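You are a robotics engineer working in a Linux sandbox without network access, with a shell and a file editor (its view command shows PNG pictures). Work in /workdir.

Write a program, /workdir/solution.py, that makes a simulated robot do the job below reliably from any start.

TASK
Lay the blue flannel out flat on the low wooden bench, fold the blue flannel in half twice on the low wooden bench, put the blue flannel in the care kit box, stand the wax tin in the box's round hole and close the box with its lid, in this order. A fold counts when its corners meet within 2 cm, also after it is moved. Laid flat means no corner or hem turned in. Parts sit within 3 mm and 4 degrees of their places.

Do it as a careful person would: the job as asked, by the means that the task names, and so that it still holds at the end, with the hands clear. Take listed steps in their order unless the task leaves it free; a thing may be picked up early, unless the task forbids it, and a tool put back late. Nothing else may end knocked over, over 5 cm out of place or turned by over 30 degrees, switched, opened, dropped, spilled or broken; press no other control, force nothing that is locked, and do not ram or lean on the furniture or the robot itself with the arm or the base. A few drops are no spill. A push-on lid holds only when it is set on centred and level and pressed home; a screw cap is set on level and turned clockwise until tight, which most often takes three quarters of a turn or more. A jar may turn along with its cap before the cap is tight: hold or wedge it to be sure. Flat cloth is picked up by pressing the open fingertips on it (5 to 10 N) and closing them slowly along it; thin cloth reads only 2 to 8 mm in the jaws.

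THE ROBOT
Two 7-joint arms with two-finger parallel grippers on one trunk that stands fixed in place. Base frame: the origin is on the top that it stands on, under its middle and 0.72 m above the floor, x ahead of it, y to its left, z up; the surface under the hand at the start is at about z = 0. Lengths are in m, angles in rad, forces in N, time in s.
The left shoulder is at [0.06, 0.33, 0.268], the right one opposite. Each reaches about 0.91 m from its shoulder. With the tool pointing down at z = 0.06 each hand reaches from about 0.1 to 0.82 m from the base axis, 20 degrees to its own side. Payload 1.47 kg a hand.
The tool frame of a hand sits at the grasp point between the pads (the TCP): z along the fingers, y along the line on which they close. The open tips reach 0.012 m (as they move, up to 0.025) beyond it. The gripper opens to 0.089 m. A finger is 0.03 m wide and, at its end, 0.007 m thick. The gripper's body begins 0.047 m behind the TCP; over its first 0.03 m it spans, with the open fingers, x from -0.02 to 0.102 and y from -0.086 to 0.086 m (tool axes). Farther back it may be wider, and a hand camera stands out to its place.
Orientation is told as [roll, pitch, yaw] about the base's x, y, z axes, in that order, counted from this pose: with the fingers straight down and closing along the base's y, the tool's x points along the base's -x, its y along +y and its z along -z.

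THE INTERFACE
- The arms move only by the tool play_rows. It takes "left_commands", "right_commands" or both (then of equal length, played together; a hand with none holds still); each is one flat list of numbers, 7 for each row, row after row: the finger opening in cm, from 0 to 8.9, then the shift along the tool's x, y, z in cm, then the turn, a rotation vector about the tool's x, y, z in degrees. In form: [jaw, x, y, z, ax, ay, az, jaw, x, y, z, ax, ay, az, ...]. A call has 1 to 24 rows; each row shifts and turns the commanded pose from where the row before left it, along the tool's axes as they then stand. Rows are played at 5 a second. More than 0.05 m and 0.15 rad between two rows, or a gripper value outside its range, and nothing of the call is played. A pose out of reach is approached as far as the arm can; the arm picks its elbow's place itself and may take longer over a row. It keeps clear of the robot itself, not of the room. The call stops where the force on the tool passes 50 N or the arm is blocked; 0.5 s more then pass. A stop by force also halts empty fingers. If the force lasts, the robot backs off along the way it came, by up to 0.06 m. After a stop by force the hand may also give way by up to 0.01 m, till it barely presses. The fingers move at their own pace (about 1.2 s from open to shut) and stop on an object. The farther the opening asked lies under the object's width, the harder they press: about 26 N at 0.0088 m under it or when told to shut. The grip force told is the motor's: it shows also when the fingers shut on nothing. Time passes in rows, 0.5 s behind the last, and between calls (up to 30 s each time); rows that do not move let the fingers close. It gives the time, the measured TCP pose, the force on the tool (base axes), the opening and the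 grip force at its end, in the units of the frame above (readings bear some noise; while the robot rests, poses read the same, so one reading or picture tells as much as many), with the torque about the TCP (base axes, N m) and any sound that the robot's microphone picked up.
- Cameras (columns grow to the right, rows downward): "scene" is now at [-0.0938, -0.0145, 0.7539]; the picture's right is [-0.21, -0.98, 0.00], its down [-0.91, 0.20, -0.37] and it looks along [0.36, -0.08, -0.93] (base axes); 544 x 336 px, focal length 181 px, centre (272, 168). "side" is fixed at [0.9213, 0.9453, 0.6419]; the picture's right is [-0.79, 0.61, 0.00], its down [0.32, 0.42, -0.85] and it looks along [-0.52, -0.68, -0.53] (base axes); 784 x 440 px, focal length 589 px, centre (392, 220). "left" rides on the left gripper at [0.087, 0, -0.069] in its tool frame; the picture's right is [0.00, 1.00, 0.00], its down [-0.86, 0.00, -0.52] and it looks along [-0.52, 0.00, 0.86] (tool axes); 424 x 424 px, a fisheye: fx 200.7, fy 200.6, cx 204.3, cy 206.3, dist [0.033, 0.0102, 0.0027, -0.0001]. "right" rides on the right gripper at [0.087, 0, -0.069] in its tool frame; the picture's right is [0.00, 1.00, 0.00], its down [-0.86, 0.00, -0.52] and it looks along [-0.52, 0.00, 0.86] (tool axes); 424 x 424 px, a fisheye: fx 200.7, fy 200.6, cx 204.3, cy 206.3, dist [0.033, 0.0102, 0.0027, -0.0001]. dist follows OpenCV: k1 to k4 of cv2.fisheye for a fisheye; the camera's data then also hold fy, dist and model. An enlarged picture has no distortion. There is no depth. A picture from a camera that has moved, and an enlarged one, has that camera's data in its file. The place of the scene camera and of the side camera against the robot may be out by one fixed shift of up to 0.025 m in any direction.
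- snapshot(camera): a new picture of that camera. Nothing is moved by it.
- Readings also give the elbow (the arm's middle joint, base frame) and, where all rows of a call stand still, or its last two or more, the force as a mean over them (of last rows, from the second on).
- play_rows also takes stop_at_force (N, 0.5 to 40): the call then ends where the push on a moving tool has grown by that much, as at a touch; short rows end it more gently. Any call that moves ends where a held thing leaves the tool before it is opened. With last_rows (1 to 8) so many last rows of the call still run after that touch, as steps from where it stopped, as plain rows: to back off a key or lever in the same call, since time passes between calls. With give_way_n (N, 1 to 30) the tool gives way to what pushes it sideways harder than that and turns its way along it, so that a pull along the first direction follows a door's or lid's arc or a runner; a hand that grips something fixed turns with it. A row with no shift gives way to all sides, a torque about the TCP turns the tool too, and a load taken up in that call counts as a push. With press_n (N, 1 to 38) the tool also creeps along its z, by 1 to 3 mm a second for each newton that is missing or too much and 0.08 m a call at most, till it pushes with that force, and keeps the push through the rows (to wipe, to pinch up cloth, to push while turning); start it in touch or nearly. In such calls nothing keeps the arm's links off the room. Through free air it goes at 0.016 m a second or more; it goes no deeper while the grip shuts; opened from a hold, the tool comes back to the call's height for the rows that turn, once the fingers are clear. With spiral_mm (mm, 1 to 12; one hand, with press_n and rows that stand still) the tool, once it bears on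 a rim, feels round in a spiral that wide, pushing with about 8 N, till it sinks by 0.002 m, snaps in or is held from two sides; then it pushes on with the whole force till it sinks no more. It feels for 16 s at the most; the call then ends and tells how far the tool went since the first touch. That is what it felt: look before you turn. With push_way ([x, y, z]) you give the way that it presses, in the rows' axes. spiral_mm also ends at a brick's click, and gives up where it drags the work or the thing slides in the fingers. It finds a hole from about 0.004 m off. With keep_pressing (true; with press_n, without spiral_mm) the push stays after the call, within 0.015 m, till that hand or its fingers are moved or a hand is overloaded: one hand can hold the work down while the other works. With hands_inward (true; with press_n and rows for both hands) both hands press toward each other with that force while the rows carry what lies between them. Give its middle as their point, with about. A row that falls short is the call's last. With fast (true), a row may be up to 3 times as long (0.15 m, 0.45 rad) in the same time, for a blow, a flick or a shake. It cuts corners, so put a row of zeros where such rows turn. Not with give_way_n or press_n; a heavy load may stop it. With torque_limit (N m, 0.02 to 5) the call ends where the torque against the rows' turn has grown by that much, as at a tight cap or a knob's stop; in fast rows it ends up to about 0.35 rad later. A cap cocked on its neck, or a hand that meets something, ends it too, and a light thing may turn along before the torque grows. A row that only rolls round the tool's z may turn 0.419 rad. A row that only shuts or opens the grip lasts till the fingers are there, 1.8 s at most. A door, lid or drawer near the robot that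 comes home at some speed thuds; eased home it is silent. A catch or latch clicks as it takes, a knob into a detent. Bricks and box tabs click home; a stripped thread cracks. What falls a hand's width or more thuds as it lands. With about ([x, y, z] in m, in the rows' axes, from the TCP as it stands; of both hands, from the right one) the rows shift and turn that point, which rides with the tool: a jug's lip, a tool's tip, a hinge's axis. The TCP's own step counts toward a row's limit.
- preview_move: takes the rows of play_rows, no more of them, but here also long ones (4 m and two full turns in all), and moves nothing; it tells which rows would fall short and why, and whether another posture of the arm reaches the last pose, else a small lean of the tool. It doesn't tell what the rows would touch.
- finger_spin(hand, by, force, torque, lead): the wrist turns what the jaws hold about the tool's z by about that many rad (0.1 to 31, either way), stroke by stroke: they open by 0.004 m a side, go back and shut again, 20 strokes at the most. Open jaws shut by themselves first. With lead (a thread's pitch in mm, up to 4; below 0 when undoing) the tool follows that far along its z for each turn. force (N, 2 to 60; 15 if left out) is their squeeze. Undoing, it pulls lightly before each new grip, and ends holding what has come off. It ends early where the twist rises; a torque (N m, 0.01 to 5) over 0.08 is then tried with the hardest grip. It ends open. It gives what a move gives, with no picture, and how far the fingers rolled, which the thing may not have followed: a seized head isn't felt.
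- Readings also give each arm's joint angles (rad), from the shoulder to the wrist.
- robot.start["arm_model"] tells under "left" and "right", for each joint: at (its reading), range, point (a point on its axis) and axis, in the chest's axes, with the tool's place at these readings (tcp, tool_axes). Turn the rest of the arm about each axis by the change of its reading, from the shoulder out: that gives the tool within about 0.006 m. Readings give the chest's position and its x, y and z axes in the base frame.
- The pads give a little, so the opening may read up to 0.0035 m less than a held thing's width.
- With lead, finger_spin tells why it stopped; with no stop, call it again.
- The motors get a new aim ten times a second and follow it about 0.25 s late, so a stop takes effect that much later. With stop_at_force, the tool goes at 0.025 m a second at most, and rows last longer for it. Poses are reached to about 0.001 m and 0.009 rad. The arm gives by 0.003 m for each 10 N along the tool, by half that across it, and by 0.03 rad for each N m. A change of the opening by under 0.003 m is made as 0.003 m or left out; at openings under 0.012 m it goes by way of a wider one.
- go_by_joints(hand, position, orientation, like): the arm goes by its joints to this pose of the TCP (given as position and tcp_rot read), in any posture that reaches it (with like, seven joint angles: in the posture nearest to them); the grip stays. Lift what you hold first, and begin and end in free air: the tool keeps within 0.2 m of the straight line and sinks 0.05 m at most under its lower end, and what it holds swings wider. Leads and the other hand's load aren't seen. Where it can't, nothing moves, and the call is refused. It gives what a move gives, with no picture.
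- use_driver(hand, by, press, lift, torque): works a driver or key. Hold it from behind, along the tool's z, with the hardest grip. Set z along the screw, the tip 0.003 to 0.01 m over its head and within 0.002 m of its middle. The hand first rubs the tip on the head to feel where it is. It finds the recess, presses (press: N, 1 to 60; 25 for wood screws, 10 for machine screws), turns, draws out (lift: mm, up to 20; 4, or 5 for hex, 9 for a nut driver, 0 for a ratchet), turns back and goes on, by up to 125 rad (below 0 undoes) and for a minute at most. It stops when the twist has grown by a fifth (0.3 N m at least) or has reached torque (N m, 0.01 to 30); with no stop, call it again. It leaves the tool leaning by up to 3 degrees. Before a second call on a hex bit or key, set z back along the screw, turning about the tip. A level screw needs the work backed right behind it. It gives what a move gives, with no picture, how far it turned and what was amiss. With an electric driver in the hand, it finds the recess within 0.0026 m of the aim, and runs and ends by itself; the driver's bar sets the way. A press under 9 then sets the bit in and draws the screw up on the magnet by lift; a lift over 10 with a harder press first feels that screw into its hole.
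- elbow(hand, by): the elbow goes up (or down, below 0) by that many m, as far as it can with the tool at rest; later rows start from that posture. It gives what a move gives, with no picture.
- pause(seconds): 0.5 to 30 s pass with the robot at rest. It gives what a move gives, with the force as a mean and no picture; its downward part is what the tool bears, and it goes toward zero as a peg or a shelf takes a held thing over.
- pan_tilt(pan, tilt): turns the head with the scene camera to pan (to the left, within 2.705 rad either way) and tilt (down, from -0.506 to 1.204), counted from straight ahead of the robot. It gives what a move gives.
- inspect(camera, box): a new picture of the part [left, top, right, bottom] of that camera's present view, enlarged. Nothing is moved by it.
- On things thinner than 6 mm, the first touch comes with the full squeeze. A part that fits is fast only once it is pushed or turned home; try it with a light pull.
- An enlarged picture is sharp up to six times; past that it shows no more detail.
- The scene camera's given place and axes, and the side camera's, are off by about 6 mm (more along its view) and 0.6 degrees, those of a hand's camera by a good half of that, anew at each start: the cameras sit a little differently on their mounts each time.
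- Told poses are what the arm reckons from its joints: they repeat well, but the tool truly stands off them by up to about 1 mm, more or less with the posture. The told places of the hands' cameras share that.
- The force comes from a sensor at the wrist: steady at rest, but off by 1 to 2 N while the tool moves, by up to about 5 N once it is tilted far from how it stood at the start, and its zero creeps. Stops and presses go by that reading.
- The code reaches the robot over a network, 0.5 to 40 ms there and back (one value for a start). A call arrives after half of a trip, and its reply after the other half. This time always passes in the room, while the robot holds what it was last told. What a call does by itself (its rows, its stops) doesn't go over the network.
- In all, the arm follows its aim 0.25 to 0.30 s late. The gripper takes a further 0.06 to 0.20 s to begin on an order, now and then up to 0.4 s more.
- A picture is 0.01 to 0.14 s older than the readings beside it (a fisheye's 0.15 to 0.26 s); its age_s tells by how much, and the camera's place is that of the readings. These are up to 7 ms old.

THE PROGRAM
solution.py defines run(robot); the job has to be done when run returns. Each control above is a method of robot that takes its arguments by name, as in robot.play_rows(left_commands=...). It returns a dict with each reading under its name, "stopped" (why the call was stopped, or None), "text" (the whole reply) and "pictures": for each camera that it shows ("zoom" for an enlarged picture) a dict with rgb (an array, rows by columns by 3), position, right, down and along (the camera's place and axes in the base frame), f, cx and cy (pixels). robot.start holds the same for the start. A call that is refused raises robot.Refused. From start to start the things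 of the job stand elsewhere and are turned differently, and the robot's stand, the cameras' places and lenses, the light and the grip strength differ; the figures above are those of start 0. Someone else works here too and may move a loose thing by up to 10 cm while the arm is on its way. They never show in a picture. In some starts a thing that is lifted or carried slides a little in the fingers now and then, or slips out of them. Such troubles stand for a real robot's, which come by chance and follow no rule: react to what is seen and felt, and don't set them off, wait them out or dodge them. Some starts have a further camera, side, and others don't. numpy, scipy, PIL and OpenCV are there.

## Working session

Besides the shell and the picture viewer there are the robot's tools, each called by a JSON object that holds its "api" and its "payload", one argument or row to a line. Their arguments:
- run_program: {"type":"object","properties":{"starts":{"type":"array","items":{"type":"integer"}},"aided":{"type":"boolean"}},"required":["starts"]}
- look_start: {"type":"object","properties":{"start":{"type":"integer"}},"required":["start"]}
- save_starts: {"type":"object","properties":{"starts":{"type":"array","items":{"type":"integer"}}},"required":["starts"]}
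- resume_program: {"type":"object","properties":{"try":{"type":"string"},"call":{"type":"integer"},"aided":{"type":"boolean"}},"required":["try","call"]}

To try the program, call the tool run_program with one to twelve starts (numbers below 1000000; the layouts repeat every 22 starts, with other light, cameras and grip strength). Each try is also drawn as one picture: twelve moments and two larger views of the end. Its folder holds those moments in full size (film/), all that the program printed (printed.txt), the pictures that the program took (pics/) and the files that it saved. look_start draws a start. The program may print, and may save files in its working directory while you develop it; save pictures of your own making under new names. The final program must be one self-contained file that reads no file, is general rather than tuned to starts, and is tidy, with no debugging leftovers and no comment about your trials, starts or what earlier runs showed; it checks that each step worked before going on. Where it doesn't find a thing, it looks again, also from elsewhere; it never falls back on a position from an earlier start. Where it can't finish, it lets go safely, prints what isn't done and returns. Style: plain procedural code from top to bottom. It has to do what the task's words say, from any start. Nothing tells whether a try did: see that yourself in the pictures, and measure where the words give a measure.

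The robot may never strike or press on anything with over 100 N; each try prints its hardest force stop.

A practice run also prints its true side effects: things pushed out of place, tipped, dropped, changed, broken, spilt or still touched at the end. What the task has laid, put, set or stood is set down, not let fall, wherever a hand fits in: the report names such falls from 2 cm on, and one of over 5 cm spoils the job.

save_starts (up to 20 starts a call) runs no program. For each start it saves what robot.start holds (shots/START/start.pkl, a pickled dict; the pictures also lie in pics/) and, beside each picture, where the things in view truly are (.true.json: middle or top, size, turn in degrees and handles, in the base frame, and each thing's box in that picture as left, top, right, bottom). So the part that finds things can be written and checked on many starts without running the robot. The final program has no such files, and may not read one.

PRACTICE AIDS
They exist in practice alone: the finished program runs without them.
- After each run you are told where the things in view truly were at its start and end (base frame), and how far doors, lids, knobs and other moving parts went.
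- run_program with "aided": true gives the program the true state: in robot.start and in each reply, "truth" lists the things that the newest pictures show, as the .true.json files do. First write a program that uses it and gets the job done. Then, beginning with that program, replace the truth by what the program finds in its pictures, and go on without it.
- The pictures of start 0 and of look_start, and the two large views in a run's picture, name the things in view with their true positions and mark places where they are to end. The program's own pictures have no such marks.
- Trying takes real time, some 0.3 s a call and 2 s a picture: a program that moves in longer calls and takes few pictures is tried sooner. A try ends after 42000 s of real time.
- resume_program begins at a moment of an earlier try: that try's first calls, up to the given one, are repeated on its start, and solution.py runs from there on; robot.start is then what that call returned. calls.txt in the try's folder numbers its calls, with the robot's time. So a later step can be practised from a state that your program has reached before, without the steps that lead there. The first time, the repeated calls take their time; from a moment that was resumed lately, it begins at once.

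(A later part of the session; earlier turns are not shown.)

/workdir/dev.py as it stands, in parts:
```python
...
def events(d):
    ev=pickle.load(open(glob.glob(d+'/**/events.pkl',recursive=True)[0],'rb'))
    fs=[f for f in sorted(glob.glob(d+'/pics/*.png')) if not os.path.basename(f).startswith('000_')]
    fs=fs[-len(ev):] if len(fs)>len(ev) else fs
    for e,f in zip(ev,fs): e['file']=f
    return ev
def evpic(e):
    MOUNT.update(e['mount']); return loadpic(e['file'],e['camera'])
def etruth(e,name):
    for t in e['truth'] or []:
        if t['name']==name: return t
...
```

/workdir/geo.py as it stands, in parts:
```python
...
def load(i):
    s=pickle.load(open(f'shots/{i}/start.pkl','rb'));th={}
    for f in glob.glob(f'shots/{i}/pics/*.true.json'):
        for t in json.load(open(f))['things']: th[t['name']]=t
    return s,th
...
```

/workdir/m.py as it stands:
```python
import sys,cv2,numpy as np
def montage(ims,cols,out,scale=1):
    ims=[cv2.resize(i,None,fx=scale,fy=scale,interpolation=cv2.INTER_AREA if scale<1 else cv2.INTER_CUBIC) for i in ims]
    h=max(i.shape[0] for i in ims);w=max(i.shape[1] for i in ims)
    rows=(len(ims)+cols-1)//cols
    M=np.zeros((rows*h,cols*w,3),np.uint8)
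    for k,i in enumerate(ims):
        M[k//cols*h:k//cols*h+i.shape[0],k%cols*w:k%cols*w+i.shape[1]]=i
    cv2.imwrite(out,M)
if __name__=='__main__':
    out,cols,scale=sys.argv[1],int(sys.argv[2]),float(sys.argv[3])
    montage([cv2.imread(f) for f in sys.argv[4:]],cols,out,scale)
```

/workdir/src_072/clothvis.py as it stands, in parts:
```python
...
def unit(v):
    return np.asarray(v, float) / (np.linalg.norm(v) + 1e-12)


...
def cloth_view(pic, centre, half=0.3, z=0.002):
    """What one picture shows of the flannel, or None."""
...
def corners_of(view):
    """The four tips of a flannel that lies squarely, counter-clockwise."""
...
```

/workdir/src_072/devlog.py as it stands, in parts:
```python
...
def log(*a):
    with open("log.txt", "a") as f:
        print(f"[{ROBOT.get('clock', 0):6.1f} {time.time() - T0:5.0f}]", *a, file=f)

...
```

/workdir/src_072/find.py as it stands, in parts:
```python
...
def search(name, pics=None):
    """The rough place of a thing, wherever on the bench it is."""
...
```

```bash
cd /workdir; cat > /tmp/f1chk.py <<'E'
import re,sys,glob,numpy as np,pickle
def cross(a,b): return a[...,0]*b[...,1]-a[...,1]*b[...,0]
for d in sys.argv[1:]:
    L=open(d+'/log.txt').read().splitlines()
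    last=None
    ev=pickle.load(open(d+'/events.pkl','rb'))
    g=[e for e in ev if e['tag']=='gathered' and e['camera']=='left']
    for i,l in enumerate(L):
        m=re.search(r'seen 0 true (\[\[.*\]\])',l)
        if m: last=np.array(eval(m[1]))
        m=re.search(r'\[ *([\d.]+) +\d+\] gathered left \[(.*?)\]',l)
        if m and last is not None:
            t=float(m[1]); a=np.array(m[2].split(),float)[:2]
            b=np.array(re.search(r'gathered right \[(.*?)\]',L[i+2])[1].split(),float)[:2]
            u=(a-b)/np.linalg.norm(a-b)
            e=min(g,key=lambda e:abs(e['clock']-t))
            oc=np.array([x for x in e['truth'] if x['name']=='blue flannel'][0]['own_corners'])
            print(d[5:],'before',np.round(1000*cross(u,last[:,:2]-a)),'after',np.round(1000*cross(u,oc[:,:2]-a)),'along before',np.round(1000*(last[:,:2]-(a+b)/2)@u),'after',np.round(1000*(oc[:,:2]-(a+b)/2)@u),'z',np.round(1000*last[:,2]))
E
python3 /tmp/f1chk.py runs/074_start{176,177,180,181,185,187,189,190,193,195,197}; sed -n 1,80p src/find.py
```

```text
074_start176 before [-145. -143.  144.  150.] after [-129. -128.  126.  132.] along before [-146.  147.  139. -147.] after [-146.  148.  145. -147.] z [6. 2. 1. 1.]
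074_start177 before [-148. -145.  143.  145.] after [-131. -130.  129.  130.] along before [-140.  147.  141. -147.] after [-147.  148.  145. -147.] z [1. 2. 1. 2.]
074_start180 before [-148. -144.  145.  144.] after [-130. -129.  127.  129.] along before [-142.  147.  140. -150.] after [-146.  150.  147. -150.] z [3. 2. 1. 1.]
074_start181 before [-146. -145.  149.  144.] after [-130. -131.  130.  129.] along before [-141.  151.  140. -148.] after [-145.  153.  147. -147.] z [2. 2. 1. 1.]
074_start185 before [-147. -145.  143.  144.] after [-131. -129.  128.  130.] along before [-143.  148.  142. -149.] after [-146.  150.  146. -149.] z [2. 2. 1. 1.]
074_start187 before [-148. -144.  145.  146.] after [-131. -130.  128.  129.] along before [-143.  148.  144. -150.] after [-147.  149.  147. -150.] z [1. 2. 1. 1.]
074_start189 before [-147. -142.  144.  146.] after [-129. -127.  128.  132.] along before [-142.  148.  144. -151.] after [-146.  149.  148. -151.] z [1. 2. 1. 1.]
074_start190 before [-147. -146.  140.  146.] after [-130. -131.  116.  129.] along before [-143.  148.  143. -147.] after [-146.  151.  153. -142.] z [2. 2. 1. 1.]
074_start193 before [-146. -148.  141.  145.] after [-130. -140.  117.  131.] along before [-144.  146.  145. -146.] after [-149.  143.  153. -143.] z [ 4.  2.  1. 10.]
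074_start193 before [-146. -144.  140.  144.] after [-131. -141.  118.  129.] along before [-144.  145.  144. -146.] after [-150.  142.  150. -145.] z [4. 2. 1. 5.]
074_start195 before [-147. -143.  143.  144.] after [-130. -129.  128.  129.] along before [-140.  148.  143. -149.] after [-146.  149.  149. -147.] z [1. 2. 1. 2.]
074_start197 before [-141. -145.  145.  150.] after [-117. -130.  128.  139.] along before [-141.  147.  142. -144.] after [-148.  146.  148. -140.] z [9. 2. 1. 2.]

# ---------------------------------------------------------------- looking for things

SWEEPS = ([(0.69, 0.27), (0.47, 0.05), (0.25, -0.17)], [(0.3, 0.45), (0.55, -0.05), (0.22, 0.02)])
MIDDLE = np.array([0.45, 0.05])


def sweep(k):
    """Pictures of the whole bench, from high up."""
    TAG[0] = "sweep"
    return [look_down(xy, 0.42, -2.4, ahead=0.04) for xy in SWEEPS[k % 2]]


def guess(name, pics, centre, half):
    """A thing's place in these pictures, or None. The lid may lie on the bench, on the box or against it."""
    rough, fit, heights = {"box": (rough_box, fit_box, [RIM]), "lid": (rough_lid, fit_lid, [LID_TOP, LID_SEATED, 0.03]),
                           "tin": (rough_tin, fit_rings, [TIN_TOP, TIN_TOP + 0.01])}[name]
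    best, most = None, -1.0
    for z in [None] * (name == "box" and name in AT) + heights:
        place = rough(pics, centre, half, z) if z else AT[name]
        if place is not None:
            place, share = fit(pics, place)
            best, most = (place, share) if share > most else (best, most)
        if most > 0.7:
            break
    return best, most


def search(name, pics=None):
    """The rough place of a thing, wherever on the bench it is."""
    for k in range(4):
        pics = pics or sweep(k)
        if name == "flannel":
            views = [view for view in (cloth_view(pic, pic["position"], 0.45) for pic in pics) if view]
            place = max(views, key=lambda view: view["area"] * (1 + view["whole"]))["centre"] if views else None
        else:
            place = guess(name, pics, MIDDLE, 0.55)[0]
        if place is not None:
            return place
        pics = None
    raise Trouble("the %s is nowhere to be seen" % name)


def locate(name, yaw=None):
    """Measures the box, the lid or the tin from above; returns that picture."""
    for k in range(5):
        TAG[0] = name
        pic = look_down(AT[name], 0.22 if name == "tin" else 0.33, yaw, aside=(0, 0, 0.03, -0.03, 0)[k])
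        place, share = guess(name, [pic], AT[name], 0.3)
        if place is None or (k == 2 and share < 0.4):
            AT[name] = search(name)
            continue
        if name == "tin":
            check(name, place, share)
            TAG[0] = "tin zoom"
            place, share = fit_rings([enlarged(pic, np.c_[rectangle(place, 0, (0.11, 0.11)), np.full(4, place[3])])], place)
        moved, AT[name] = np.linalg.norm(place[:2] - AT[name][:2]), place
        check(name, place, share)
        if moved < 0.03 and share > (0.5 if k < 3 else 0.25):
            return pic
    raise Trouble("could not measure the " + name)


def margin_round(outline, margin):
    out = outline - outline.mean(0)
    return np.c_[outline + margin * out / np.linalg.norm(out, axis=1)[:, None], np.zeros(len(out))]


def see_flannel(height):
    """A view of the whole flannel from above, from an enlarged picture if that shows it whole."""
    for _ in range(5):
        TAG[0] = "flannel"
        z = 0.012 if "box" in AT and point_gaps(AT["flannel"], footprint("box")) < 0 else 0.002
        view = cloth_view(look_down(AT["flannel"], height), AT["flannel"], z=z)
        if view is None:
            AT["flannel"] = search("flannel")
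            continue
        AT["flannel"] = (view["outline"].min(0) + view["outline"].max(0)) / 2
        if view["whole"]:
            TAG[0] = "zoom"
```

```bash
cd /workdir; cat seq.py | head -40; python3 seq.py 'zoom|gathered' 4 380 074_190:150:180 074_193:196:224 074_197:130:160 074_189:170:197
```

```text
"""seq.py rundir t0 t1 tagregex cols height : montage of pictures in a time window"""
exec(open('/workdir/dev.py').read())
import re
ims=[]
for spec in sys.argv[4:]:
    d,t0,t1=spec.split(':'); d='runs/'+d.replace('_','_start')
    for e in events(d):
        if float(t0)<=e['clock']<=float(t1) and re.fullmatch(sys.argv[1],e['tag']):
            im=cv2.imread(e['file']); im=(255*(im/255.)**0.55).astype(np.uint8) if e['tag']=='gathered' else im; H=int(sys.argv[3])
            if e['camera']=='side' and im.shape[1]>im.shape[0]*1.4: c=(im.shape[1]-int(im.shape[0]*1.4))//2; im=im[:,c:im.shape[1]-c]
            im=cv2.resize(im,(int(im.shape[1]*H/im.shape[0]),H),interpolation=cv2.INTER_AREA); ims.append(label(im,'%s %.0f %s'%(d[14:],e['clock'],e['tag'])))
n=int(sys.argv[2]); rows=[np.hstack(ims[k:k+n]) for k in range(0,len(ims),n)]; W=max(r.shape[1] for r in rows)
cv2.imwrite('/tmp/a.png',np.vstack([np.pad(r,((0,0),(0,W-r.shape[1]),(0,0))) for r in rows])); print(len(ims))
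7
```

View /tmp/a.png

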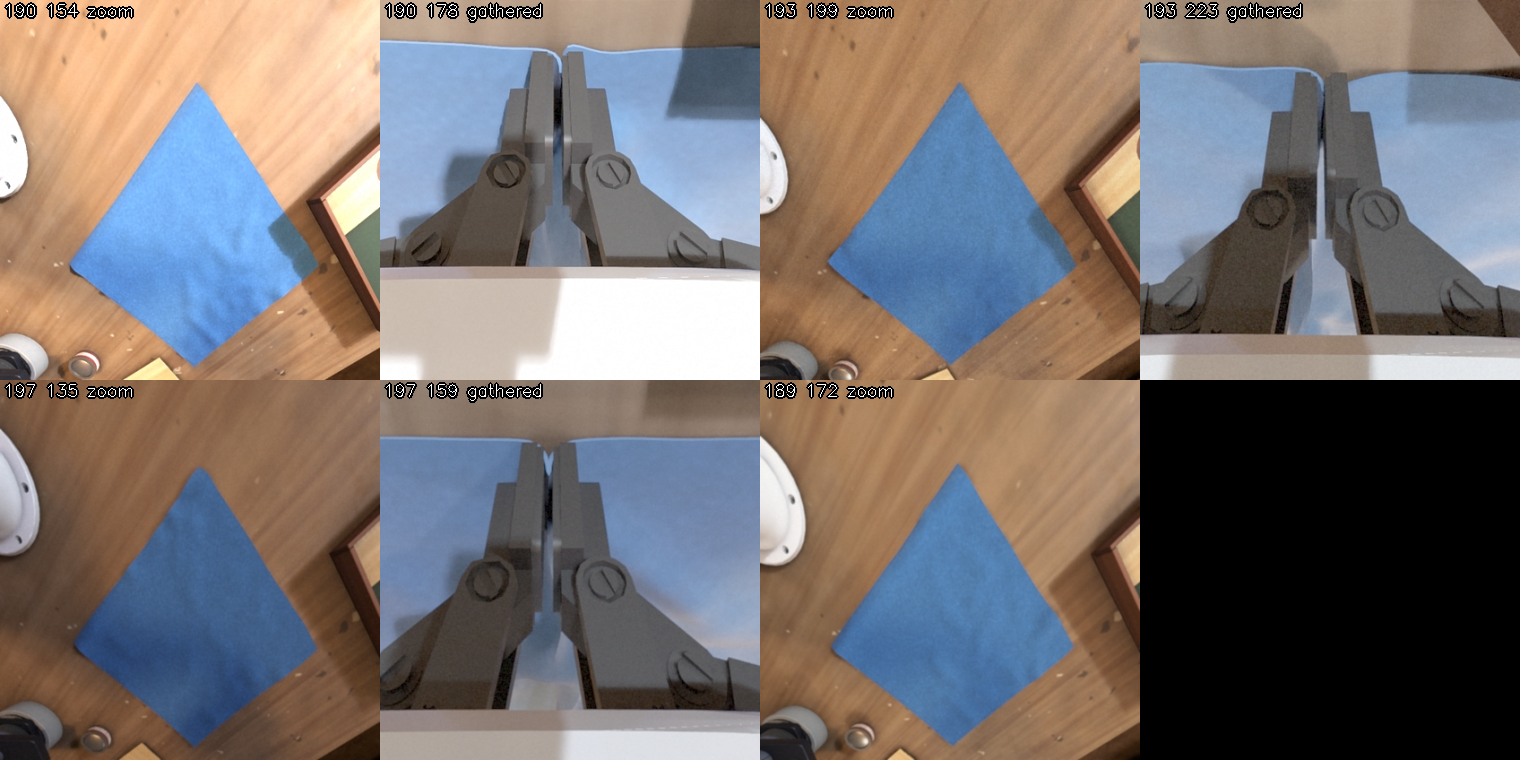

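```bash
cd /workdir; cat > /tmp/f1seq.py <<'E'
import re,sys,glob,numpy as np,pickle
def cross(a,b): return a[...,0]*b[...,1]-a[...,1]*b[...,0]
for d in sys.argv[1:]:
    try: L=open(d+'/log.txt').read()
    except: continue
    if 'sym' not in L: continue
    stat=L[L.index('STAT'):]
    seen={round(float(m[1])):np.array(eval(m[2])) for m in re.finditer(r'\[ *([\d.]+) +\d+\] seen \w+ true (\[\[.*\]\])',L)}
    rows=[l for l in stat.splitlines() if re.match(r' \d+s s',l)]
    k=[i for i,l in enumerate(rows) if 'sym' in l][0]
    j=max(i for i in range(k) if 'span' in rows[i])
    out=d[5:8]+'_'+d[14:]
    for l in rows[j+1:k+1]:
        t=int(l.split('s')[0]); c=seen.get(t,seen.get(t-1,seen.get(t+1)))
        if c is None: continue
        s=np.linalg.norm(np.roll(c,-1,0)-c,axis=1)*1000
        act=l.split(': ')[1].split()
        out+=' | %s z%s %s'%(' '.join('%.0f'%x for x in s),''.join('%d'%min(9,round(1000*z)) for z in c[:,2]),act[0]+(act[1] if act[0]=='diag' else ''))
    print(out, re.search(r'sym\S+',rows[k])[0])
E
python3 /tmp/f1seq.py runs/06[4-9]_start* runs/07[0-4]_start* | cut -c1-220
```

```text
064_88 | 287 280 289 279 z9212 hem0 | 287 291 295 294 z9211 diag13 | 292 292 295 294 z8211 way-61 sym-128,-130,126,132
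064_89 | 289 270 290 283 z1212 hem0 | 289 289 294 292 z1211 diag13 | 290 288 294 293 z1211 way-47 sym-130,-139,120,130
064_91 | 269 259 286 288 z1223 hem0 | 285 287 294 292 z1211 diag13 | 291 288 293 294 z1221 way-46 sym-129,-139,115,130
064_92 | 286 277 293 286 z1213 hem0 | 286 288 295 293 z1211 diag13 | 293 289 295 295 z1211 way-53 sym-130,-126,115,131
064_93 | 289 281 282 284 z2213 hem0 | 286 292 294 295 z2211 diag13 | 293 291 295 295 z2212 way-53 sym-128,-139,118,132
064_94 | 284 260 293 274 z9112 hem0 | 294 292 293 290 z8111 diag13 | 290 288 290 286 z8111 way-49 sym-128,-131,124,129
064_95 | 287 277 289 284 z5212 hem0 | 286 289 294 293 z6212 diag13 | 291 289 295 293 z4211 way-53 sym-128,-132,126,131
064_96 | 293 237 278 280 z3239 hem0 | 287 292 286 286 z3219 diag13 | 293 292 284 286 z2229 hem1 | 294 291 283 287 z2229 diag1x | 291 290 285 287 z1219 way-51 sym-131,-140,118,122
064_97 | 287 273 293 285 z1213 hem0 | 287 286 296 293 z1211 diag13 | 294 291 294 293 z1211 diag13 | 294 290 293 292 z1211 way-50 sym-129,-132,125,131
064_98 | 292 252 274 287 z6281 hem0 | 289 273 292 295 z6231 hem1 | 295 294 290 293 z6211 diag13 | 293 291 293 294 z7211 way-64 sym-129,-133,124,131
064_99 | 286 280 293 286 z1214 hem0 | 286 289 296 293 z1211 diag13 | 295 291 296 295 z1211 diag13 | 293 290 296 294 z1211 way-60 sym-130,-132,126,131
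069_110 | 286 278 284 285 z7219 hem0 | 287 288 293 293 z8219 diag13 | 294 289 294 295 z7219 diag13 | 293 289 294 296 z5219 way-81 sym-131,-131,123,132
069_111 | 288 279 292 287 z3211 hem0 | 288 288 293 294 z3211 diag13 | 290 287 293 293 z3211 way-75 sym-129,-128,127,130
069_114 | 286 279 289 283 z2211 hem0 | 286 287 294 292 z2211 diag13 | 293 286 294 294 z2211 way-75 sym-131,-130,125,129
069_119 | 287 274 294 285 z1213 hem0 | 287 286 295 294 z1211 diag13 | 293 287 294 293 z1211 way-71 sym-130,-129,126,130
069_120 | 291 219 294 286 z8211 hem0 | 292 272 295 294 z8211 hem1 | 296 290 292 295 z4211 diag13 | 293 290 294 294 z4211 way-85 sym-129,-129,130,132
069_121 | 286 279 293 285 z1212 hem0 | 286 290 296 294 z1211 diag13 | 295 292 296 294 z1211 way-75 sym-130,-129,130,131
069_123 | 290 277 294 286 z1211 hem0 | 288 289 295 293 z1211 diag13 | 293 289 294 293 z1211 way-76 sym-129,-128,129,132
069_126 | 293 272 263 282 z1241 hem0 | 291 277 287 294 z1291 hem1 | 295 296 291 292 z1231 diag13 | 295 293 291 291 z1231 way-75 sym-131,-131,129,129
069_129 | 287 278 291 282 z1211 hem0 | 287 286 294 294 z1211 diag13 | 294 288 294 296 z1211 way-81 sym-131,-129,125,131
070_132 | 287 282 292 282 z6215 hem0 | 287 288 295 294 z6211 diag13 | 290 286 295 294 z4211 way-80 sym-129,-131,124,133
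070_136 | 286 269 290 285 z3212 hem0 | 284 287 294 292 z4211 diag13 | 289 286 292 292 z3211 diag13 | 290 286 293 292 z3211 way-77 sym-130,-131,124,130
070_141 | 288 280 293 286 z1213 hem0 | 288 287 296 294 z1211 diag13 | 291 287 295 293 z1211 way-79 sym-128,-131,127,131
070_145 | 288 270 296 283 z1222 hem0 | 290 280 294 297 z1231 hem1 | 294 298 297 294 z1211 diag13 | 294 294 296 296 z1111 way-79 sym-130,-132,130,132
070_146 | 290 269 292 284 z3212 hem0 | 289 290 295 292 z3211 diag13 | 290 287 292 290 z2211 way-62 sym-130,-130,126,129
070_149 | 289 268 295 282 z6211 hem0 | 288 289 296 294 z6211 diag13 | 291 287 293 294 z5211 way-75 sym-131,-131,126,131
070_150 | 284 281 293 284 z9311 hem0 | 283 290 294 292 z9311 diag13 | 290 289 293 292 z8311 diag13 | 290 289 293 294 z8311 way-82 sym-128,-132,125,133
070_151 | 288 277 290 283 z1211 hem0 | 287 286 296 295 z1211 diag13 | 292 288 296 297 z1211 diag13 | 293 288 296 295 z1211 way-80 sym-129,-130,125,132
070_153 | 289 277 279 278 z8211 hem0 | 287 290 293 293 z8213 diag13 | 289 288 291 291 z8212 diag13 | 288 288 292 292 z8213 way-76 sym-128,-130,126,131
072_154 | 289 277 291 284 z5211 hem0 | 286 288 293 294 z6211 diag1x | 288 283 292 292 z4212 hem1 | 295 282 290 290 z4212 hem2 | 294 285 296 292 z4211 diag13 | 293 287 295 295 z4211 way-80 sym-129,-129,125,131
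072_155 | 289 276 291 286 z1212 hem0 | 289 288 293 294 z1211 diag13 | 287 286 291 291 z1211 way-70 sym-130,-130,126,129
072_158 | 286 277 293 285 z2211 hem0 | 286 289 294 293 z2211 diag1x | 289 287 292 291 z2211 way-78 sym-131,-128,129,129
072_159 | 288 287 285 286 z1213 hem0 | 287 291 293 294 z1212 diag13 | 289 289 291 293 z1212 way-81 sym-128,-131,126,131
072_163 | 287 279 292 285 z1212 hem0 | 289 286 295 294 z1211 diag1x | 289 286 291 289 z1211 way-72 sym-129,-131,125,129
072_165 | 287 274 293 284 z1212 hem0 | 287 287 294 294 z1211 diag13 | 292 287 292 294 z1211 way-74 sym-131,-130,125,130
072_167 | 288 281 293 284 z1211 hem0 | 288 289 296 293 z1211 diag13 | 290 286 295 294 z1211 way-74 sym-132,-132,125,129
072_168 | 291 277 293 286 z3211 hem0 | 289 285 293 293 z3211 refused | 290 286 290 291 z2211 hem1 | 294 287 290 288 z2211 way-64 sym-130,-129,123,130
072_171 | 288 278 291 281 z5212 hem0 | 288 289 295 292 z5211 diag13 | 291 286 293 293 z4211 way-74 sym-131,-131,125,130
072_172 | 284 279 296 273 z9311 hem0 | 284 291 296 294 z9311 diag13 | 288 289 294 293 z8211 way-75 sym-129,-133,128,132
072_173 | 287 267 292 285 z1211 hem0 | 286 289 295 293 z1211 diag13 | 290 288 292 296 z1211 way-76 sym-131,-131,125,131
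072_175 | 287 275 287 286 z9211 hem0 | 287 290 293 290 z9211 diag13 | 287 287 288 287 z9211 way-77 sym-128,-127,127,132
074_176 | 291 269 294 279 z8211 hem0 | 286 287 285 293 z8211 diag13 | 293 288 286 295 z6211 way-80 sym-129,-129,125,132
074_177 | 291 285 276 291 z1211 hem0 | 289 291 293 297 z1212 diag13 | 287 288 288 293 z1212 way-70 sym-131,-131,128,130
074_180 | 285 275 293 287 z3212 hem0 | 285 290 294 294 z3211 diag13 | 289 289 290 292 z3211 way-77 sym-129,-131,125,131
074_181 | 293 280 252 283 z2211 hem0 | 293 292 262 294 z2211 hem1 | 298 295 275 294 z2211 hem2 | 295 296 289 292 z2212 diag13 | 293 294 288 291 z2211 way-79 sym-129,-131,129,129
074_185 | 291 258 284 281 z2213 hem0 | 287 288 294 294 z2211 diag1x | 291 288 291 291 z2211 way-77 sym-130,-129,127,131
074_187 | 286 276 293 284 z1212 hem0 | 286 292 296 293 z1211 diag13 | 291 289 294 294 z1211 way-75 sym-131,-131,127,130
074_189 | 289 268 296 284 z1211 hem0 | 288 288 296 293 z1211 diag13 | 290 286 295 293 z1211 way-76 sym-128,-129,127,133
074_190 | 289 274 293 284 z2211 hem0 | 289 287 294 293 z2211 diag13 | 291 287 291 293 z2211 way-66 sym-130,-132,116,129
074_193 | 289 270 289 288 z4219 hem0 | 287 290 294 294 z4216 diag13 | 291 289 291 292 z4219 way-78 sym-130,-139,117,132
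074_195 | 287 276 290 286 z1212 hem0 | 289 289 294 292 z1211 diag13 | 288 286 292 291 z1212 way-76 sym-130,-130,127,129
074_197 | 289 279 274 283 z9212 hem0 | 285 289 289 292 z9212 diag13 | 289 289 286 291 z9212 way-75 sym-118,-130,128,139
```

```bash
cd /workdir; cat > /tmp/f1chk2.py <<'E'
import re,sys,glob,numpy as np,pickle
def cross(a,b): return a[...,0]*b[...,1]-a[...,1]*b[...,0]
rows=[]
for d in sys.argv[1:]:
    try: T=open(d+'/log.txt').read()
    except: continue
    if 'sym' not in T: continue
    L=T.splitlines()
    syms=[np.array(s.split(','),float) for s in re.findall(r'sym(\S+)',T)]
    last=None;n=0
    for i,l in enumerate(L):
        m=re.search(r'seen (\w+) true (\[\[.*\]\])',l)
        if m: last=np.array(eval(m[2])); st=m[1]
        m=re.search(r'\[ *([\d.]+) +\d+\] gathered left \[(.*?)\]',l)
        if m and last is not None and st=='0' and n<1:
            a=np.array(m[2].split(),float)[:2]
            b=np.array(re.search(r'gathered right \[(.*?)\]',L[i+2])[1].split(),float)[:2]
            u=(a-b)/np.linalg.norm(a-b)
            bf=1000*cross(u,last[:,:2]-a); al=(last[:,:2]-(a+b)/2)@u; af=syms[n]; n+=1
            for hand,sel in (('L',al>0),('R',al<0)):
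                k=np.flatnonzero(sel); k=k[np.argsort(bf[k])]
                rows.append((hand,(bf[k].sum())/2,np.ptp(bf[k]),af[k].sum()/2,np.ptp(af[k]),d[5:8]+'_'+d[14:],k,bf[k],af[k]))
for h in 'LR':
    for r in sorted([r for r in rows if r[0]==h],key=lambda r:r[1]):
        if h=='L' or abs(r[1])>1.4 or abs(r[3])>2.5: print(r[0],'mid %+.1f len %.0f -> mid %+.1f len %.0f'%r[1:5],r[5],r[6],r[7].round(),r[8],'BAD'*int(abs(r[3])>4.6))
E
python3 /tmp/f1chk2.py runs/05[5-9]_start* runs/06[0-9]_start* runs/07[0-4]_start* | cut -c1-120; diff <(sed -n '/^def middle_grips/,/^def first/p' src_064/clothact.py | head -16) <(sed -n '/^def middle_grips/,/^def first/p' src/clothact.py| head -16)
```

```text
L mid -5.3 len 288 -> mid -9.5 len 259 064_89 [1 2] [-149.  139.] [-139.  120.] BAD
L mid -4.6 len 288 -> mid -12.0 len 254 064_91 [1 2] [-148.  139.] [-139.  115.] BAD
L mid -4.3 len 291 -> mid -10.5 len 257 064_93 [1 2] [-150.  141.] [-139.  118.] BAD
L mid -3.8 len 289 -> mid -5.5 len 241 064_92 [1 2] [-148.  141.] [-126.  115.] BAD
L mid -3.6 len 291 -> mid -4.5 len 257 064_98 [1 2] [-149.  142.] [-133.  124.] 
L mid -3.4 len 289 -> mid -11.0 len 256 074_193 [1 2] [-148.  141.] [-139.  117.] BAD
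L mid -3.1 len 292 -> mid -2.0 len 256 064_88 [1 2] [-149.  143.] [-130.  126.] 
L mid -3.1 len 290 -> mid -3.0 len 258 064_99 [1 2] [-148.  142.] [-132.  126.] 
L mid -2.8 len 287 -> mid -8.0 len 248 074_190 [1 2] [-146.  140.] [-132.  116.] BAD
L mid -2.7 len 289 -> mid -3.0 len 258 064_95 [1 2] [-147.  142.] [-132.  126.] 
L mid -2.6 len 290 -> mid -3.5 len 257 064_97 [1 2] [-148.  143.] [-132.  125.] 
L mid -2.5 len 288 -> mid -3.5 len 255 064_94 [1 2] [-146.  141.] [-131.  124.] 
L mid -2.5 len 287 -> mid -2.5 len 257 070_149 [1 2] [-146.  141.] [-131.  126.] 
L mid -2.2 len 286 -> mid -3.5 len 257 072_167 [1 2] [-145.  141.] [-132.  125.] 
L mid -2.1 len 287 -> mid +0.5 len 257 072_158 [1 2] [-146.  141.] [-128.  129.] 
L mid -2.1 len 289 -> mid -2.5 len 261 072_172 [1 2] [-147.  143.] [-133.  128.] 
L mid -2.0 len 289 -> mid -1.0 len 256 056_55 [1 2] [-146.  142.] [-129.  127.] 
L mid -2.0 len 288 -> mid -3.5 len 257 059_86 [1 2] [-146.  142.] [-132.  125.] 
L mid -1.9 len 289 -> mid -4.0 len 254 069_110 [1 2] [-147.  143.] [-131.  123.] 
L mid -1.8 len 287 -> mid -1.5 len 255 069_119 [1 2] [-145.  142.] [-129.  126.] 
L mid -1.8 len 288 -> mid -3.0 len 256 072_173 [1 2] [-146.  142.] [-131.  125.] 
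L mid -1.8 len 286 -> mid -3.0 len 256 072_171 [1 2] [-145.  141.] [-131.  125.] 
L mid -1.8 len 287 -> mid -2.0 len 254 072_154 [1 2] [-145.  142.] [-129.  125.] 
L mid -1.8 len 286 -> mid -2.5 len 255 069_114 [1 2] [-145.  141.] [-130.  125.] 
L mid -1.6 len 286 -> mid -3.5 len 255 070_136 [1 2] [-145.  141.] [-131.  124.] 
L mid -1.5 len 287 -> mid -2.0 len 256 070_146 [1 2] [-145.  142.] [-130.  126.] 
L mid -1.5 len 288 -> mid -2.0 len 254 056_44 [1 2] [-145.  142.] [-129.  125.] 
L mid -1.4 len 286 -> mid -3.0 len 256 072_163 [1 2] [-144.  142.] [-131.  125.] 
L mid -1.4 len 287 -> mid -0.5 len 255 069_111 [1 2] [-145.  142.] [-128.  127.] 
L mid -1.3 len 291 -> mid -2.5 len 259 056_63 [1 2] [-147.  144.] [-132.  127.] 
L mid -1.3 len 288 -> mid -1.5 len 259 074_177 [1 2] [-145.  143.] [-131.  128.] 
L mid -1.3 len 288 -> mid -3.0 len 256 056_57 [1 2] [-146.  143.] [-131.  125.] 
L mid -1.3 len 294 -> mid -1.0 len 262 070_145 [1 2] [-148.  146.] [-132.  130.] 
L mid -1.1 len 290 -> mid -0.5 len 255 056_60 [1 2] [-146.  144.] [-128.  127.] 
L mid -1.1 len 288 -> mid -2.0 len 254 069_129 [1 2] [-145.  143.] [-129.  125.] 
L mid -1.0 len 287 -> mid -2.5 len 255 072_165 [1 2] [-145.  143.] [-130.  125.] 
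L mid -0.9 len 288 -> mid -1.0 len 256 074_185 [1 2] [-145.  143.] [-129.  127.] 
L mid -0.9 len 286 -> mid -2.0 len 256 072_155 [1 2] [-144.  142.] [-130.  126.] 
L mid -0.6 len 286 -> mid -3.5 len 255 070_132 [1 2] [-144.  142.] [-131.  124.] 
L mid -0.6 len 288 -> mid -2.5 len 255 070_151 [1 2] [-145.  143.] [-130.  125.] 
L mid -0.5 len 294 -> mid -2.0 len 260 059_72 [2 3] [-148.  147.] [-132.  128.] 
L mid -0.3 len 286 -> mid -1.5 len 257 074_195 [1 2] [-143.  143.] [-130.  127.] 
L mid -0.2 len 289 -> mid +0.0 len 256 056_48 [1 2] [-145.  144.] [-128.  128.] 
L mid -0.2 len 287 -> mid -2.0 len 258 070_141 [1 2] [-144.  143.] [-131.  127.] 
L mid -0.2 len 287 -> mid -3.0 len 252 072_168 [1 2] [-144.  143.] [-129.  123.] 
L mid -0.2 len 290 -> mid -2.5 len 259 056_52 [1 2] [-145.  145.] [-132.  127.] 
L mid +0.0 len 289 -> mid -1.0 len 258 074_197 [1 2] [-145.  145.] [-130.  128.] 
L mid +0.1 len 294 -> mid -1.0 len 260 059_83 [1 2] [-147.  147.] [-131.  129.] 
L mid +0.1 len 291 -> mid -1.5 len 259 059_76 [1 2] [-146.  146.] [-131.  128.] 
L mid +0.1 len 289 -> mid -2.0 len 258 074_187 [1 2] [-144.  145.] [-131.  127.] 
L mid +0.3 len 289 -> mid -3.5 len 257 070_150 [1 2] [-144.  145.] [-132.  125.] 
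L mid +0.3 len 289 -> mid -2.5 len 257 072_159 [1 2] [-144.  145.] [-131.  126.] 
L mid +0.4 len 289 -> mid -3.0 len 256 074_180 [1 2] [-144.  145.] [-131.  125.] 
L mid +0.4 len 290 -> mid -1.0 len 258 056_45 [1 2] [-145.  145.] [-130.  128.] 
L mid +0.4 len 289 -> mid -1.5 len 255 056_53 [1 2] [-144.  145.] [-129.  126.] 
L mid +0.5 len 288 -> mid -2.0 len 256 070_153 [1 2] [-143.  144.] [-130.  126.] 
L mid +0.5 len 288 -> mid -2.0 len 254 074_176 [1 2] [-143.  144.] [-129.  125.] 
L mid +0.6 len 289 -> mid +0.5 len 257 059_87 [1 2] [-144.  145.] [-128.  129.] 
L mid +0.6 len 294 -> mid +1.0 len 258 059_81 [1 2] [-146.  147.] [-128.  130.] 
L mid +0.6 len 293 -> mid -1.0 len 260 069_126 [1 2] [-146.  147.] [-131.  129.] 
L mid +0.9 len 290 -> mid +0.0 len 258 059_71 [1 2] [-144.  146.] [-129.  129.] 
L mid +0.9 len 287 -> mid +0.0 len 254 072_175 [1 2] [-143.  144.] [-127.  127.] 
L mid +1.0 len 286 -> mid -1.0 len 256 074_189 [1 2] [-142.  144.] [-129.  127.] 
L mid +1.0 len 290 -> mid -2.5 len 257 059_80 [1 2] [-144.  146.] [-131.  126.] 
L mid +1.0 len 290 -> mid +0.5 len 259 069_120 [1 2] [-144.  146.] [-129.  130.] 
L mid +1.3 len 290 -> mid -1.5 len 257 056_51 [1 2] [-144.  146.] [-130.  127.] 
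L mid +1.9 len 292 -> mid +0.5 len 259 069_121 [1 2] [-144.  148.] [-129.  130.] 
L mid +1.9 len 293 -> mid -1.0 len 260 074_181 [1 2] [-145.  149.] [-131.  129.] 
L mid +1.9 len 293 -> mid +1.0 len 260 059_68 [1 2] [-144.  148.] [-129.  131.] 
L mid +2.2 len 289 -> mid +0.5 len 257 069_123 [1 2] [-142.  147.] [-128.  129.] 
L mid +2.3 len 291 -> mid +1.0 len 260 059_69 [1 2] [-143.  148.] [-129.  131.] 
L mid +2.7 len 292 -> mid +2.0 len 258 059_78 [1 2] [-143.  149.] [-127.  131.] 
L mid +2.7 len 294 -> mid +0.5 len 259 056_56 [1 2] [-144.  150.] [-129.  130.] 
L mid +4.1 len 288 -> mid +5.0 len 256 059_84 [1 2] [-140.  148.] [-123.  133.] BAD
R mid -2.8 len 289 -> mid -3.5 len 257 059_83 [0 3] [-147.  142.] [-132.  125.] 
R mid -2.3 len 293 -> mid -0.5 len 261 059_81 [0 3] [-149.  144.] [-131.  130.] 
R mid -2.2 len 293 -> mid -0.5 len 259 059_80 [0 3] [-149.  144.] [-130.  129.] 
R mid -2.2 len 291 -> mid -0.5 len 259 072_155 [0 3] [-147.  143.] [-130.  129.] 
R mid -2.2 len 289 -> mid +0.0 len 258 072_163 [0 3] [-147.  142.] [-129.  129.] 
R mid -2.1 len 288 -> mid +0.0 len 260 072_168 [0 3] [-146.  142.] [-130.  130.] 
R mid -2.0 len 291 -> mid -1.0 len 260 069_126 [0 3] [-148.  144.] [-131.  129.] 
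R mid -1.8 len 293 -> mid -0.5 len 259 059_86 [0 3] [-148.  145.] [-130.  129.] 
R mid -1.8 len 294 -> mid -1.5 len 261 072_167 [0 3] [-149.  145.] [-132.  129.] 
R mid -1.7 len 292 -> mid +1.0 len 260 074_180 [0 3] [-148.  144.] [-129.  131.] 
R mid -1.7 len 296 -> mid +0.5 len 263 069_110 [0 3] [-150.  146.] [-131.  132.] 
R mid -1.5 len 295 -> mid +1.5 len 261 070_151 [0 3] [-149.  146.] [-129.  132.] 
R mid -1.5 len 290 -> mid -0.5 len 259 070_146 [0 3] [-146.  143.] [-130.  129.] 
R mid -1.5 len 291 -> mid -1.0 len 260 072_158 [0 3] [-147.  144.] [-131.  129.] 
R mid -1.4 len 291 -> mid -0.5 len 259 074_195 [0 3] [-147.  144.] [-130.  129.] 
R mid +1.6 len 292 -> mid +1.5 len 261 059_68 [0 3] [-144.  148.] [-129.  132.] 
R mid +1.6 len 287 -> mid +2.0 len 260 072_175 [0 3] [-142.  145.] [-128.  132.] 
R mid +1.7 len 294 -> mid +2.0 len 262 070_132 [0 3] [-145.  149.] [-129.  133.] 
R mid +1.8 len 286 -> mid +0.5 len 257 064_94 [0 3] [-141.  145.] [-128.  129.] 
R mid +2.6 len 294 -> mid +1.5 len 261 074_176 [0 3] [-145.  150.] [-129.  132.] 
R mid +4.7 len 291 -> mid +10.5 len 257 074_197 [0 3] [-141.  150.] [-118.  139.] BAD
R mid +6.3 len 287 -> mid +9.0 len 254 059_69 [0 3] [-137.  150.] [-118.  136.] BAD
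R mid +8.3 len 285 -> mid +10.0 len 254 059_84 [0 3] [-134.  151.] [-117.  137.] BAD
0a1,16
> def middle_grips(view):
>     """Grips at both ends of the flannel's middle line. What a side lacks in length is curled up at the hem that the hands
>     held, if they held only one, so its true middle lies toward that hem."""
>     corners, held = corners_of(view), AT["hem"]
>     sides = (np.roll(corners, -1, 0) - corners) / side_lengths(corners)[:, None]
>     curled = np.clip(SIDE + 0.0015 - side_lengths(corners), 0, 0.008) * (sides @ held) * (AT["times laid"] == 1)
>     mids = (corners + np.roll(corners, -1, 0) + curled[:, None] * sides) / 2 - 0.001 * held
>     k = max(range(4), key=lambda k: pair_room(mids[k], mids[k - 2]))
>     along, grips = unit(mids[k] - mids[k - 2]), {}
>     for hand, mid, sign in zip(HANDS, (mids[k], mids[k - 2]), (1, -1)):
>         choices = [pose(mid - sign * inset * along, 0.007, angle_of(along), 0.045) for inset in (0.012, 0.02, 0.028, 0.036)]
>         grips[hand] = max(choices, key=lambda grip: min(finger_room(grip), 0.006))
>     return grips
> 
> 
> def first_fold_plan(view):
```

```bash
cd /workdir; cat dev.py; sed -n 80,135p src/find.py; cat f1data.py | head -40; grep -n "def look_down" -A32 src/motion.py
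```

```text
import glob,json,sys,pickle,os,time
from m import montage
for _f in ('head','vis','clothvis','motion','rigid','plan'):
    if os.path.exists(f'/workdir/src/{_f}.py'): exec(open(f'/workdir/src/{_f}.py').read())
np.set_printoptions(precision=4,suppress=True,linewidth=170)
def log(*a): print(*a)
def loadpic(f,camera=None):
    p=json.load(open(f.replace('.png','.json')))
    for k in('position','right','down','along'):p[k]=np.array(p[k])
    p['rgb']=cv2.imread(f)[...,::-1].copy()
    p['camera']=camera or f.split('_')[-1][:-4]
    return p
def load(i):
    s=pickle.load(open(f'/workdir/shots/{i}/start.pkl','rb'));th={}
    for f in glob.glob(f'/workdir/shots/{i}/pics/*.true.json'):
        for t in json.load(open(f))['things']: th[t['name']]=t
    for k,p in s['pictures'].items(): p['camera']=k
    return s,th
def events(d):
    ev=pickle.load(open(glob.glob(d+'/**/events.pkl',recursive=True)[0],'rb'))
    fs=[f for f in sorted(glob.glob(d+'/pics/*.png')) if not os.path.basename(f).startswith('000_')]
    fs=fs[-len(ev):] if len(fs)>len(ev) else fs
    for e,f in zip(ev,fs): e['file']=f
    return ev
def evpic(e):
    MOUNT.update(e['mount']); return loadpic(e['file'],e['camera'])
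def etruth(e,name):
    for t in e['truth'] or []:
        if t['name']==name: return t
def disp(im): return np.ascontiguousarray(np.clip(im,0,255).astype(np.uint8)[::-1,::-1,::-1])
def dpx(c,half,P,cell=0.001): return (int(round((c[1]+half-P[1])/cell-.5)),int(round((c[0]+half-P[0])/cell-.5)))
def label(im,t):
    im=np.ascontiguousarray(im); cv2.putText(im,t,(3,16),0,.55,(0,0,0),3); cv2.putText(im,t,(3,16),0,.55,(255,255,255),1); return im
            TAG[0] = "zoom"
            close = cloth_view(enlarged(view["pic"], margin_round(view["outline"], 0.02)), AT["flannel"], z=z)
            return close if close and close["whole"] else view
        height = min(height + 0.06, 0.45)
    raise Trouble("could not see the whole flannel")


def circle(hand, outline, enlarge=True):
    """Plain and enlarged pictures of what lies within an outline, from up to four sides."""
    centre, radius = cv2.minEnclosingCircle(outline.astype(np.float32))
    centre, height = np.array(centre), np.clip(2 * radius + 0.05, 0.28, 0.4)
    turns = angle_of(centre - SHOULDER[hand]) - 1.0 - 0.95 * np.arange(4)
    plain, close = [], []
    for yaw, ahead, aside, higher in zip(turns, (0.07, 0.04, 0.03, 0.08), (0.06, -0.06, 0.06, -0.06), (0.04, 0, 0, 0.04)):
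        p = look_pose(hand, centre, height + higher, yaw, ahead, aside)
        if holds(other(hand)) and route_gap([(hand, p)]) < 0.015:
            continue
        TAG[0] = "survey"
        plain.append(look_from(hand, p))
        TAG[0] = "close"
        if enlarge:
            close.append(enlarged(plain[-1], margin_round(outline, 0.02)))
    if not MOUNT[hand].any():
        calibrate(hand, ROBOT["bench pictures"] + plain, centre)
        ROBOT["bench pictures"] += plain
    return plain, close


def corners_around(hand, outline):
    """The likely corners of the flannel within an outline, and the flannel's own outline."""
    plain, close = ([view for view in (cloth_view(pic, outline.mean(0), 0.32) for pic in pics) if view] for pics in circle(hand, outline))
    if not plain:
        raise Trouble("the flannel is not where it was")
    corners = likely_corners(close)
    note_corners(corners)
    return corners, max(plain, key=lambda view: view["area"] * (1 + view["whole"]))["outline"]


def find_things(pics):
    for name in ("box", "lid", "tin"):
        AT[name] = search(name, pics)
        check(name, AT[name], 1)


def survey():
    """Finds all four things, and how the left camera sits on its hand."""
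    pics = sweep(0)
    learn_bench(pics)
    ROBOT["bench pictures"] = list(pics)
    AT["flannel"] = search("flannel", pics)
    for k in range(3):
        circle("left", rectangle(AT["flannel"] + 0.1 * np.sign(k) * heading(2.5 * k), 0, (0.2, 0.2)), enlarge=False)
        if MOUNT["left"].any():
            find_things(pics)
            return True
    raise Trouble("could not find how the camera sits on the hand")
exec(open('/workdir/dev.py').read())
import re,ast
for r in sys.argv[1:]:
 for d in sorted(glob.glob(f'runs/{r}_start*'),key=lambda d:int(d.split('start')[1])):
    txt=open(d+'/log.txt').read(); flat=None; g={}; shape=''
    for l in txt[:txt.find('STAT')].split('\n'):
        if 'shape' in l: sh=l.split('shape')[1]
        m=re.search(r'\] seen (\w+) true (\[\[.*\]\])',l)
        if m:
            oc=np.array(ast.literal_eval(m[2]))
            if flat is not None and len(g)==2:
                a,b=g['left'][0],g['right'][0]; u=unit(a-b); s=1000*cross(u,flat[:,:2]-a); t=(flat[:,:2]-b)@u
                dd=np.sort(np.linalg.norm(oc[:,None]-oc[None],axis=-1)[np.triu_indices(4,1)])*1000
                out=[]
                for ends,h in ((np.argsort(t)[2:],'left'),(np.argsort(t)[:2],'right')):
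                    ends=sorted(ends); out.append('%s %d:%4.0f %d:%4.0f w%.1f'%(h[0],ends[0],abs(s[ends[0]]),ends[1],abs(s[ends[1]]),g[h][1]*1000))
                print(d[5:].ljust(12),l[1:7],' | '.join(out),'res %2.0f %2.0f'%(dd[0],dd[1]),'z',(flat[:,2]*1000).astype(int),shape[12:42])
            flat=oc if m[1]=='0' else None; g={}; shape=sh
        m=re.search(r'\] bite (left|right) \[(.*?)\].* w ([\d.]+)',l)
        if m and flat is not None:
            p=np.array(m[2].split(),float)
            if p[2]<0.01: g[m[1]]=(p[:2],float(m[3]))
309:def look_down(xy, height, yaw=None, **offsets):
310-    """A picture from the left hand above a place."""
311-    xy = np.asarray(xy, float)[:2]
312-    yaw = within_turn("left", xy, measured("left")[3] if yaw is None else yaw)
313-    return look_from("left", look_pose("left", xy, height, yaw, **offsets))
```

```bash
cd /workdir; cat > f1meas.py <<'E'
exec(open('/workdir/dev.py').read())
import re
from multiprocessing import Pool
def log(*a): pass
def one(d):
    try: T=open(d+'/log.txt').read()
    except: return
    m=re.search(r'\[ *([\d.]+) +\d+\] fold paths',T)
    if 'sym' not in T: return
    tg=None
    last=None
    for l in T.splitlines():
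        m=re.search(r'\[ *([\d.]+) +\d+\] seen (\w+) true',l)
        if m: last=(float(m[1]),m[2])
        if 'gathered left' in l and last and last[1]=='0': tg=last[0]; break
    if tg is None: return
    ev=[e for e in events(d) if e['tag']=='zoom' and abs(e['clock']-tg)<0.3]
    if not ev: return
    e=ev[-1]; t=etruth(e,'blue flannel'); oc=np.array(t['own_corners'])
    pic=evpic(e); v=cloth_view(pic,oc[:,:2].mean(0))
    c=corners_of(v); idx=[np.linalg.norm(c-o[:2],axis=1).argmin() for o in oc]
    return dict(name=d[5:8]+'_'+d[14:],true=oc,meas=c[idx],eye=v['eye'],outline=v['outline'],sym=np.array(re.search(r'sym(\S+)',T)[1].split(','),float),file=e['file'],mount=e['mount'])
R=[r for r in Pool(8).map(one,sorted(glob.glob('runs/05[5-9]_start*')+glob.glob('runs/06[0-9]_start*')+glob.glob('runs/07[0-9]_start*'))) if r]
pickle.dump(R,open('/tmp/f1meas.pkl','wb'))
for r in R:
    oc=r['true'][:,:2]; u=unit(oc[2]+oc[3]-oc[0]-oc[1]); e=(r['meas']-oc)@u*1000
    print(r['name'].ljust(8),'err along',e.round(1),'z',(r['true'][:,2]*1000).round(),'midL %+.1f midR %+.1f'%((e[1]+e[2])/2,(e[0]+e[3])/2),'eye',((r['eye'][:2]-oc.mean(0))*1000).round(),r['sym'])
E
nproc; time python3 f1meas.py
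```

```text
2multiprocessing.pool.RemoteTraceback: 
"""
Traceback (most recent call last):
  File "/workdir/f1meas.py", line 20, in one
    pic=evpic(e); v=cloth_view(pic,oc[:,:2].mean(0))
  File "<string>", line 26, in evpic
KeyError: 'file'
"""

The above exception was the direct cause of the following exception:

Traceback (most recent call last):
  File "/workdir/f1meas.py", line 23, in <module>
    R=[r for r in Pool(8).map(one,sorted(glob.glob('runs/05[5-9]_start*')+glob.glob('runs/06[0-9]_start*')+glob.glob('runs/07[0-9]_start*'))) if r]
                  ~~~~~~~~~~~^^^^^^^^^^^^^^^^^^^^^^^^^^^^^^^^^^^^^^^^^^^^^^^^^^^^^^^^^^^^^^^^^^^^^^^^^^^^^^^^^^^^^^^^^^^^^^^^^^^^^^^^^^^^^^^^
KeyError: 'file'

real	0m1.334s
user	0m1.891s
sys	0m0.535s
```

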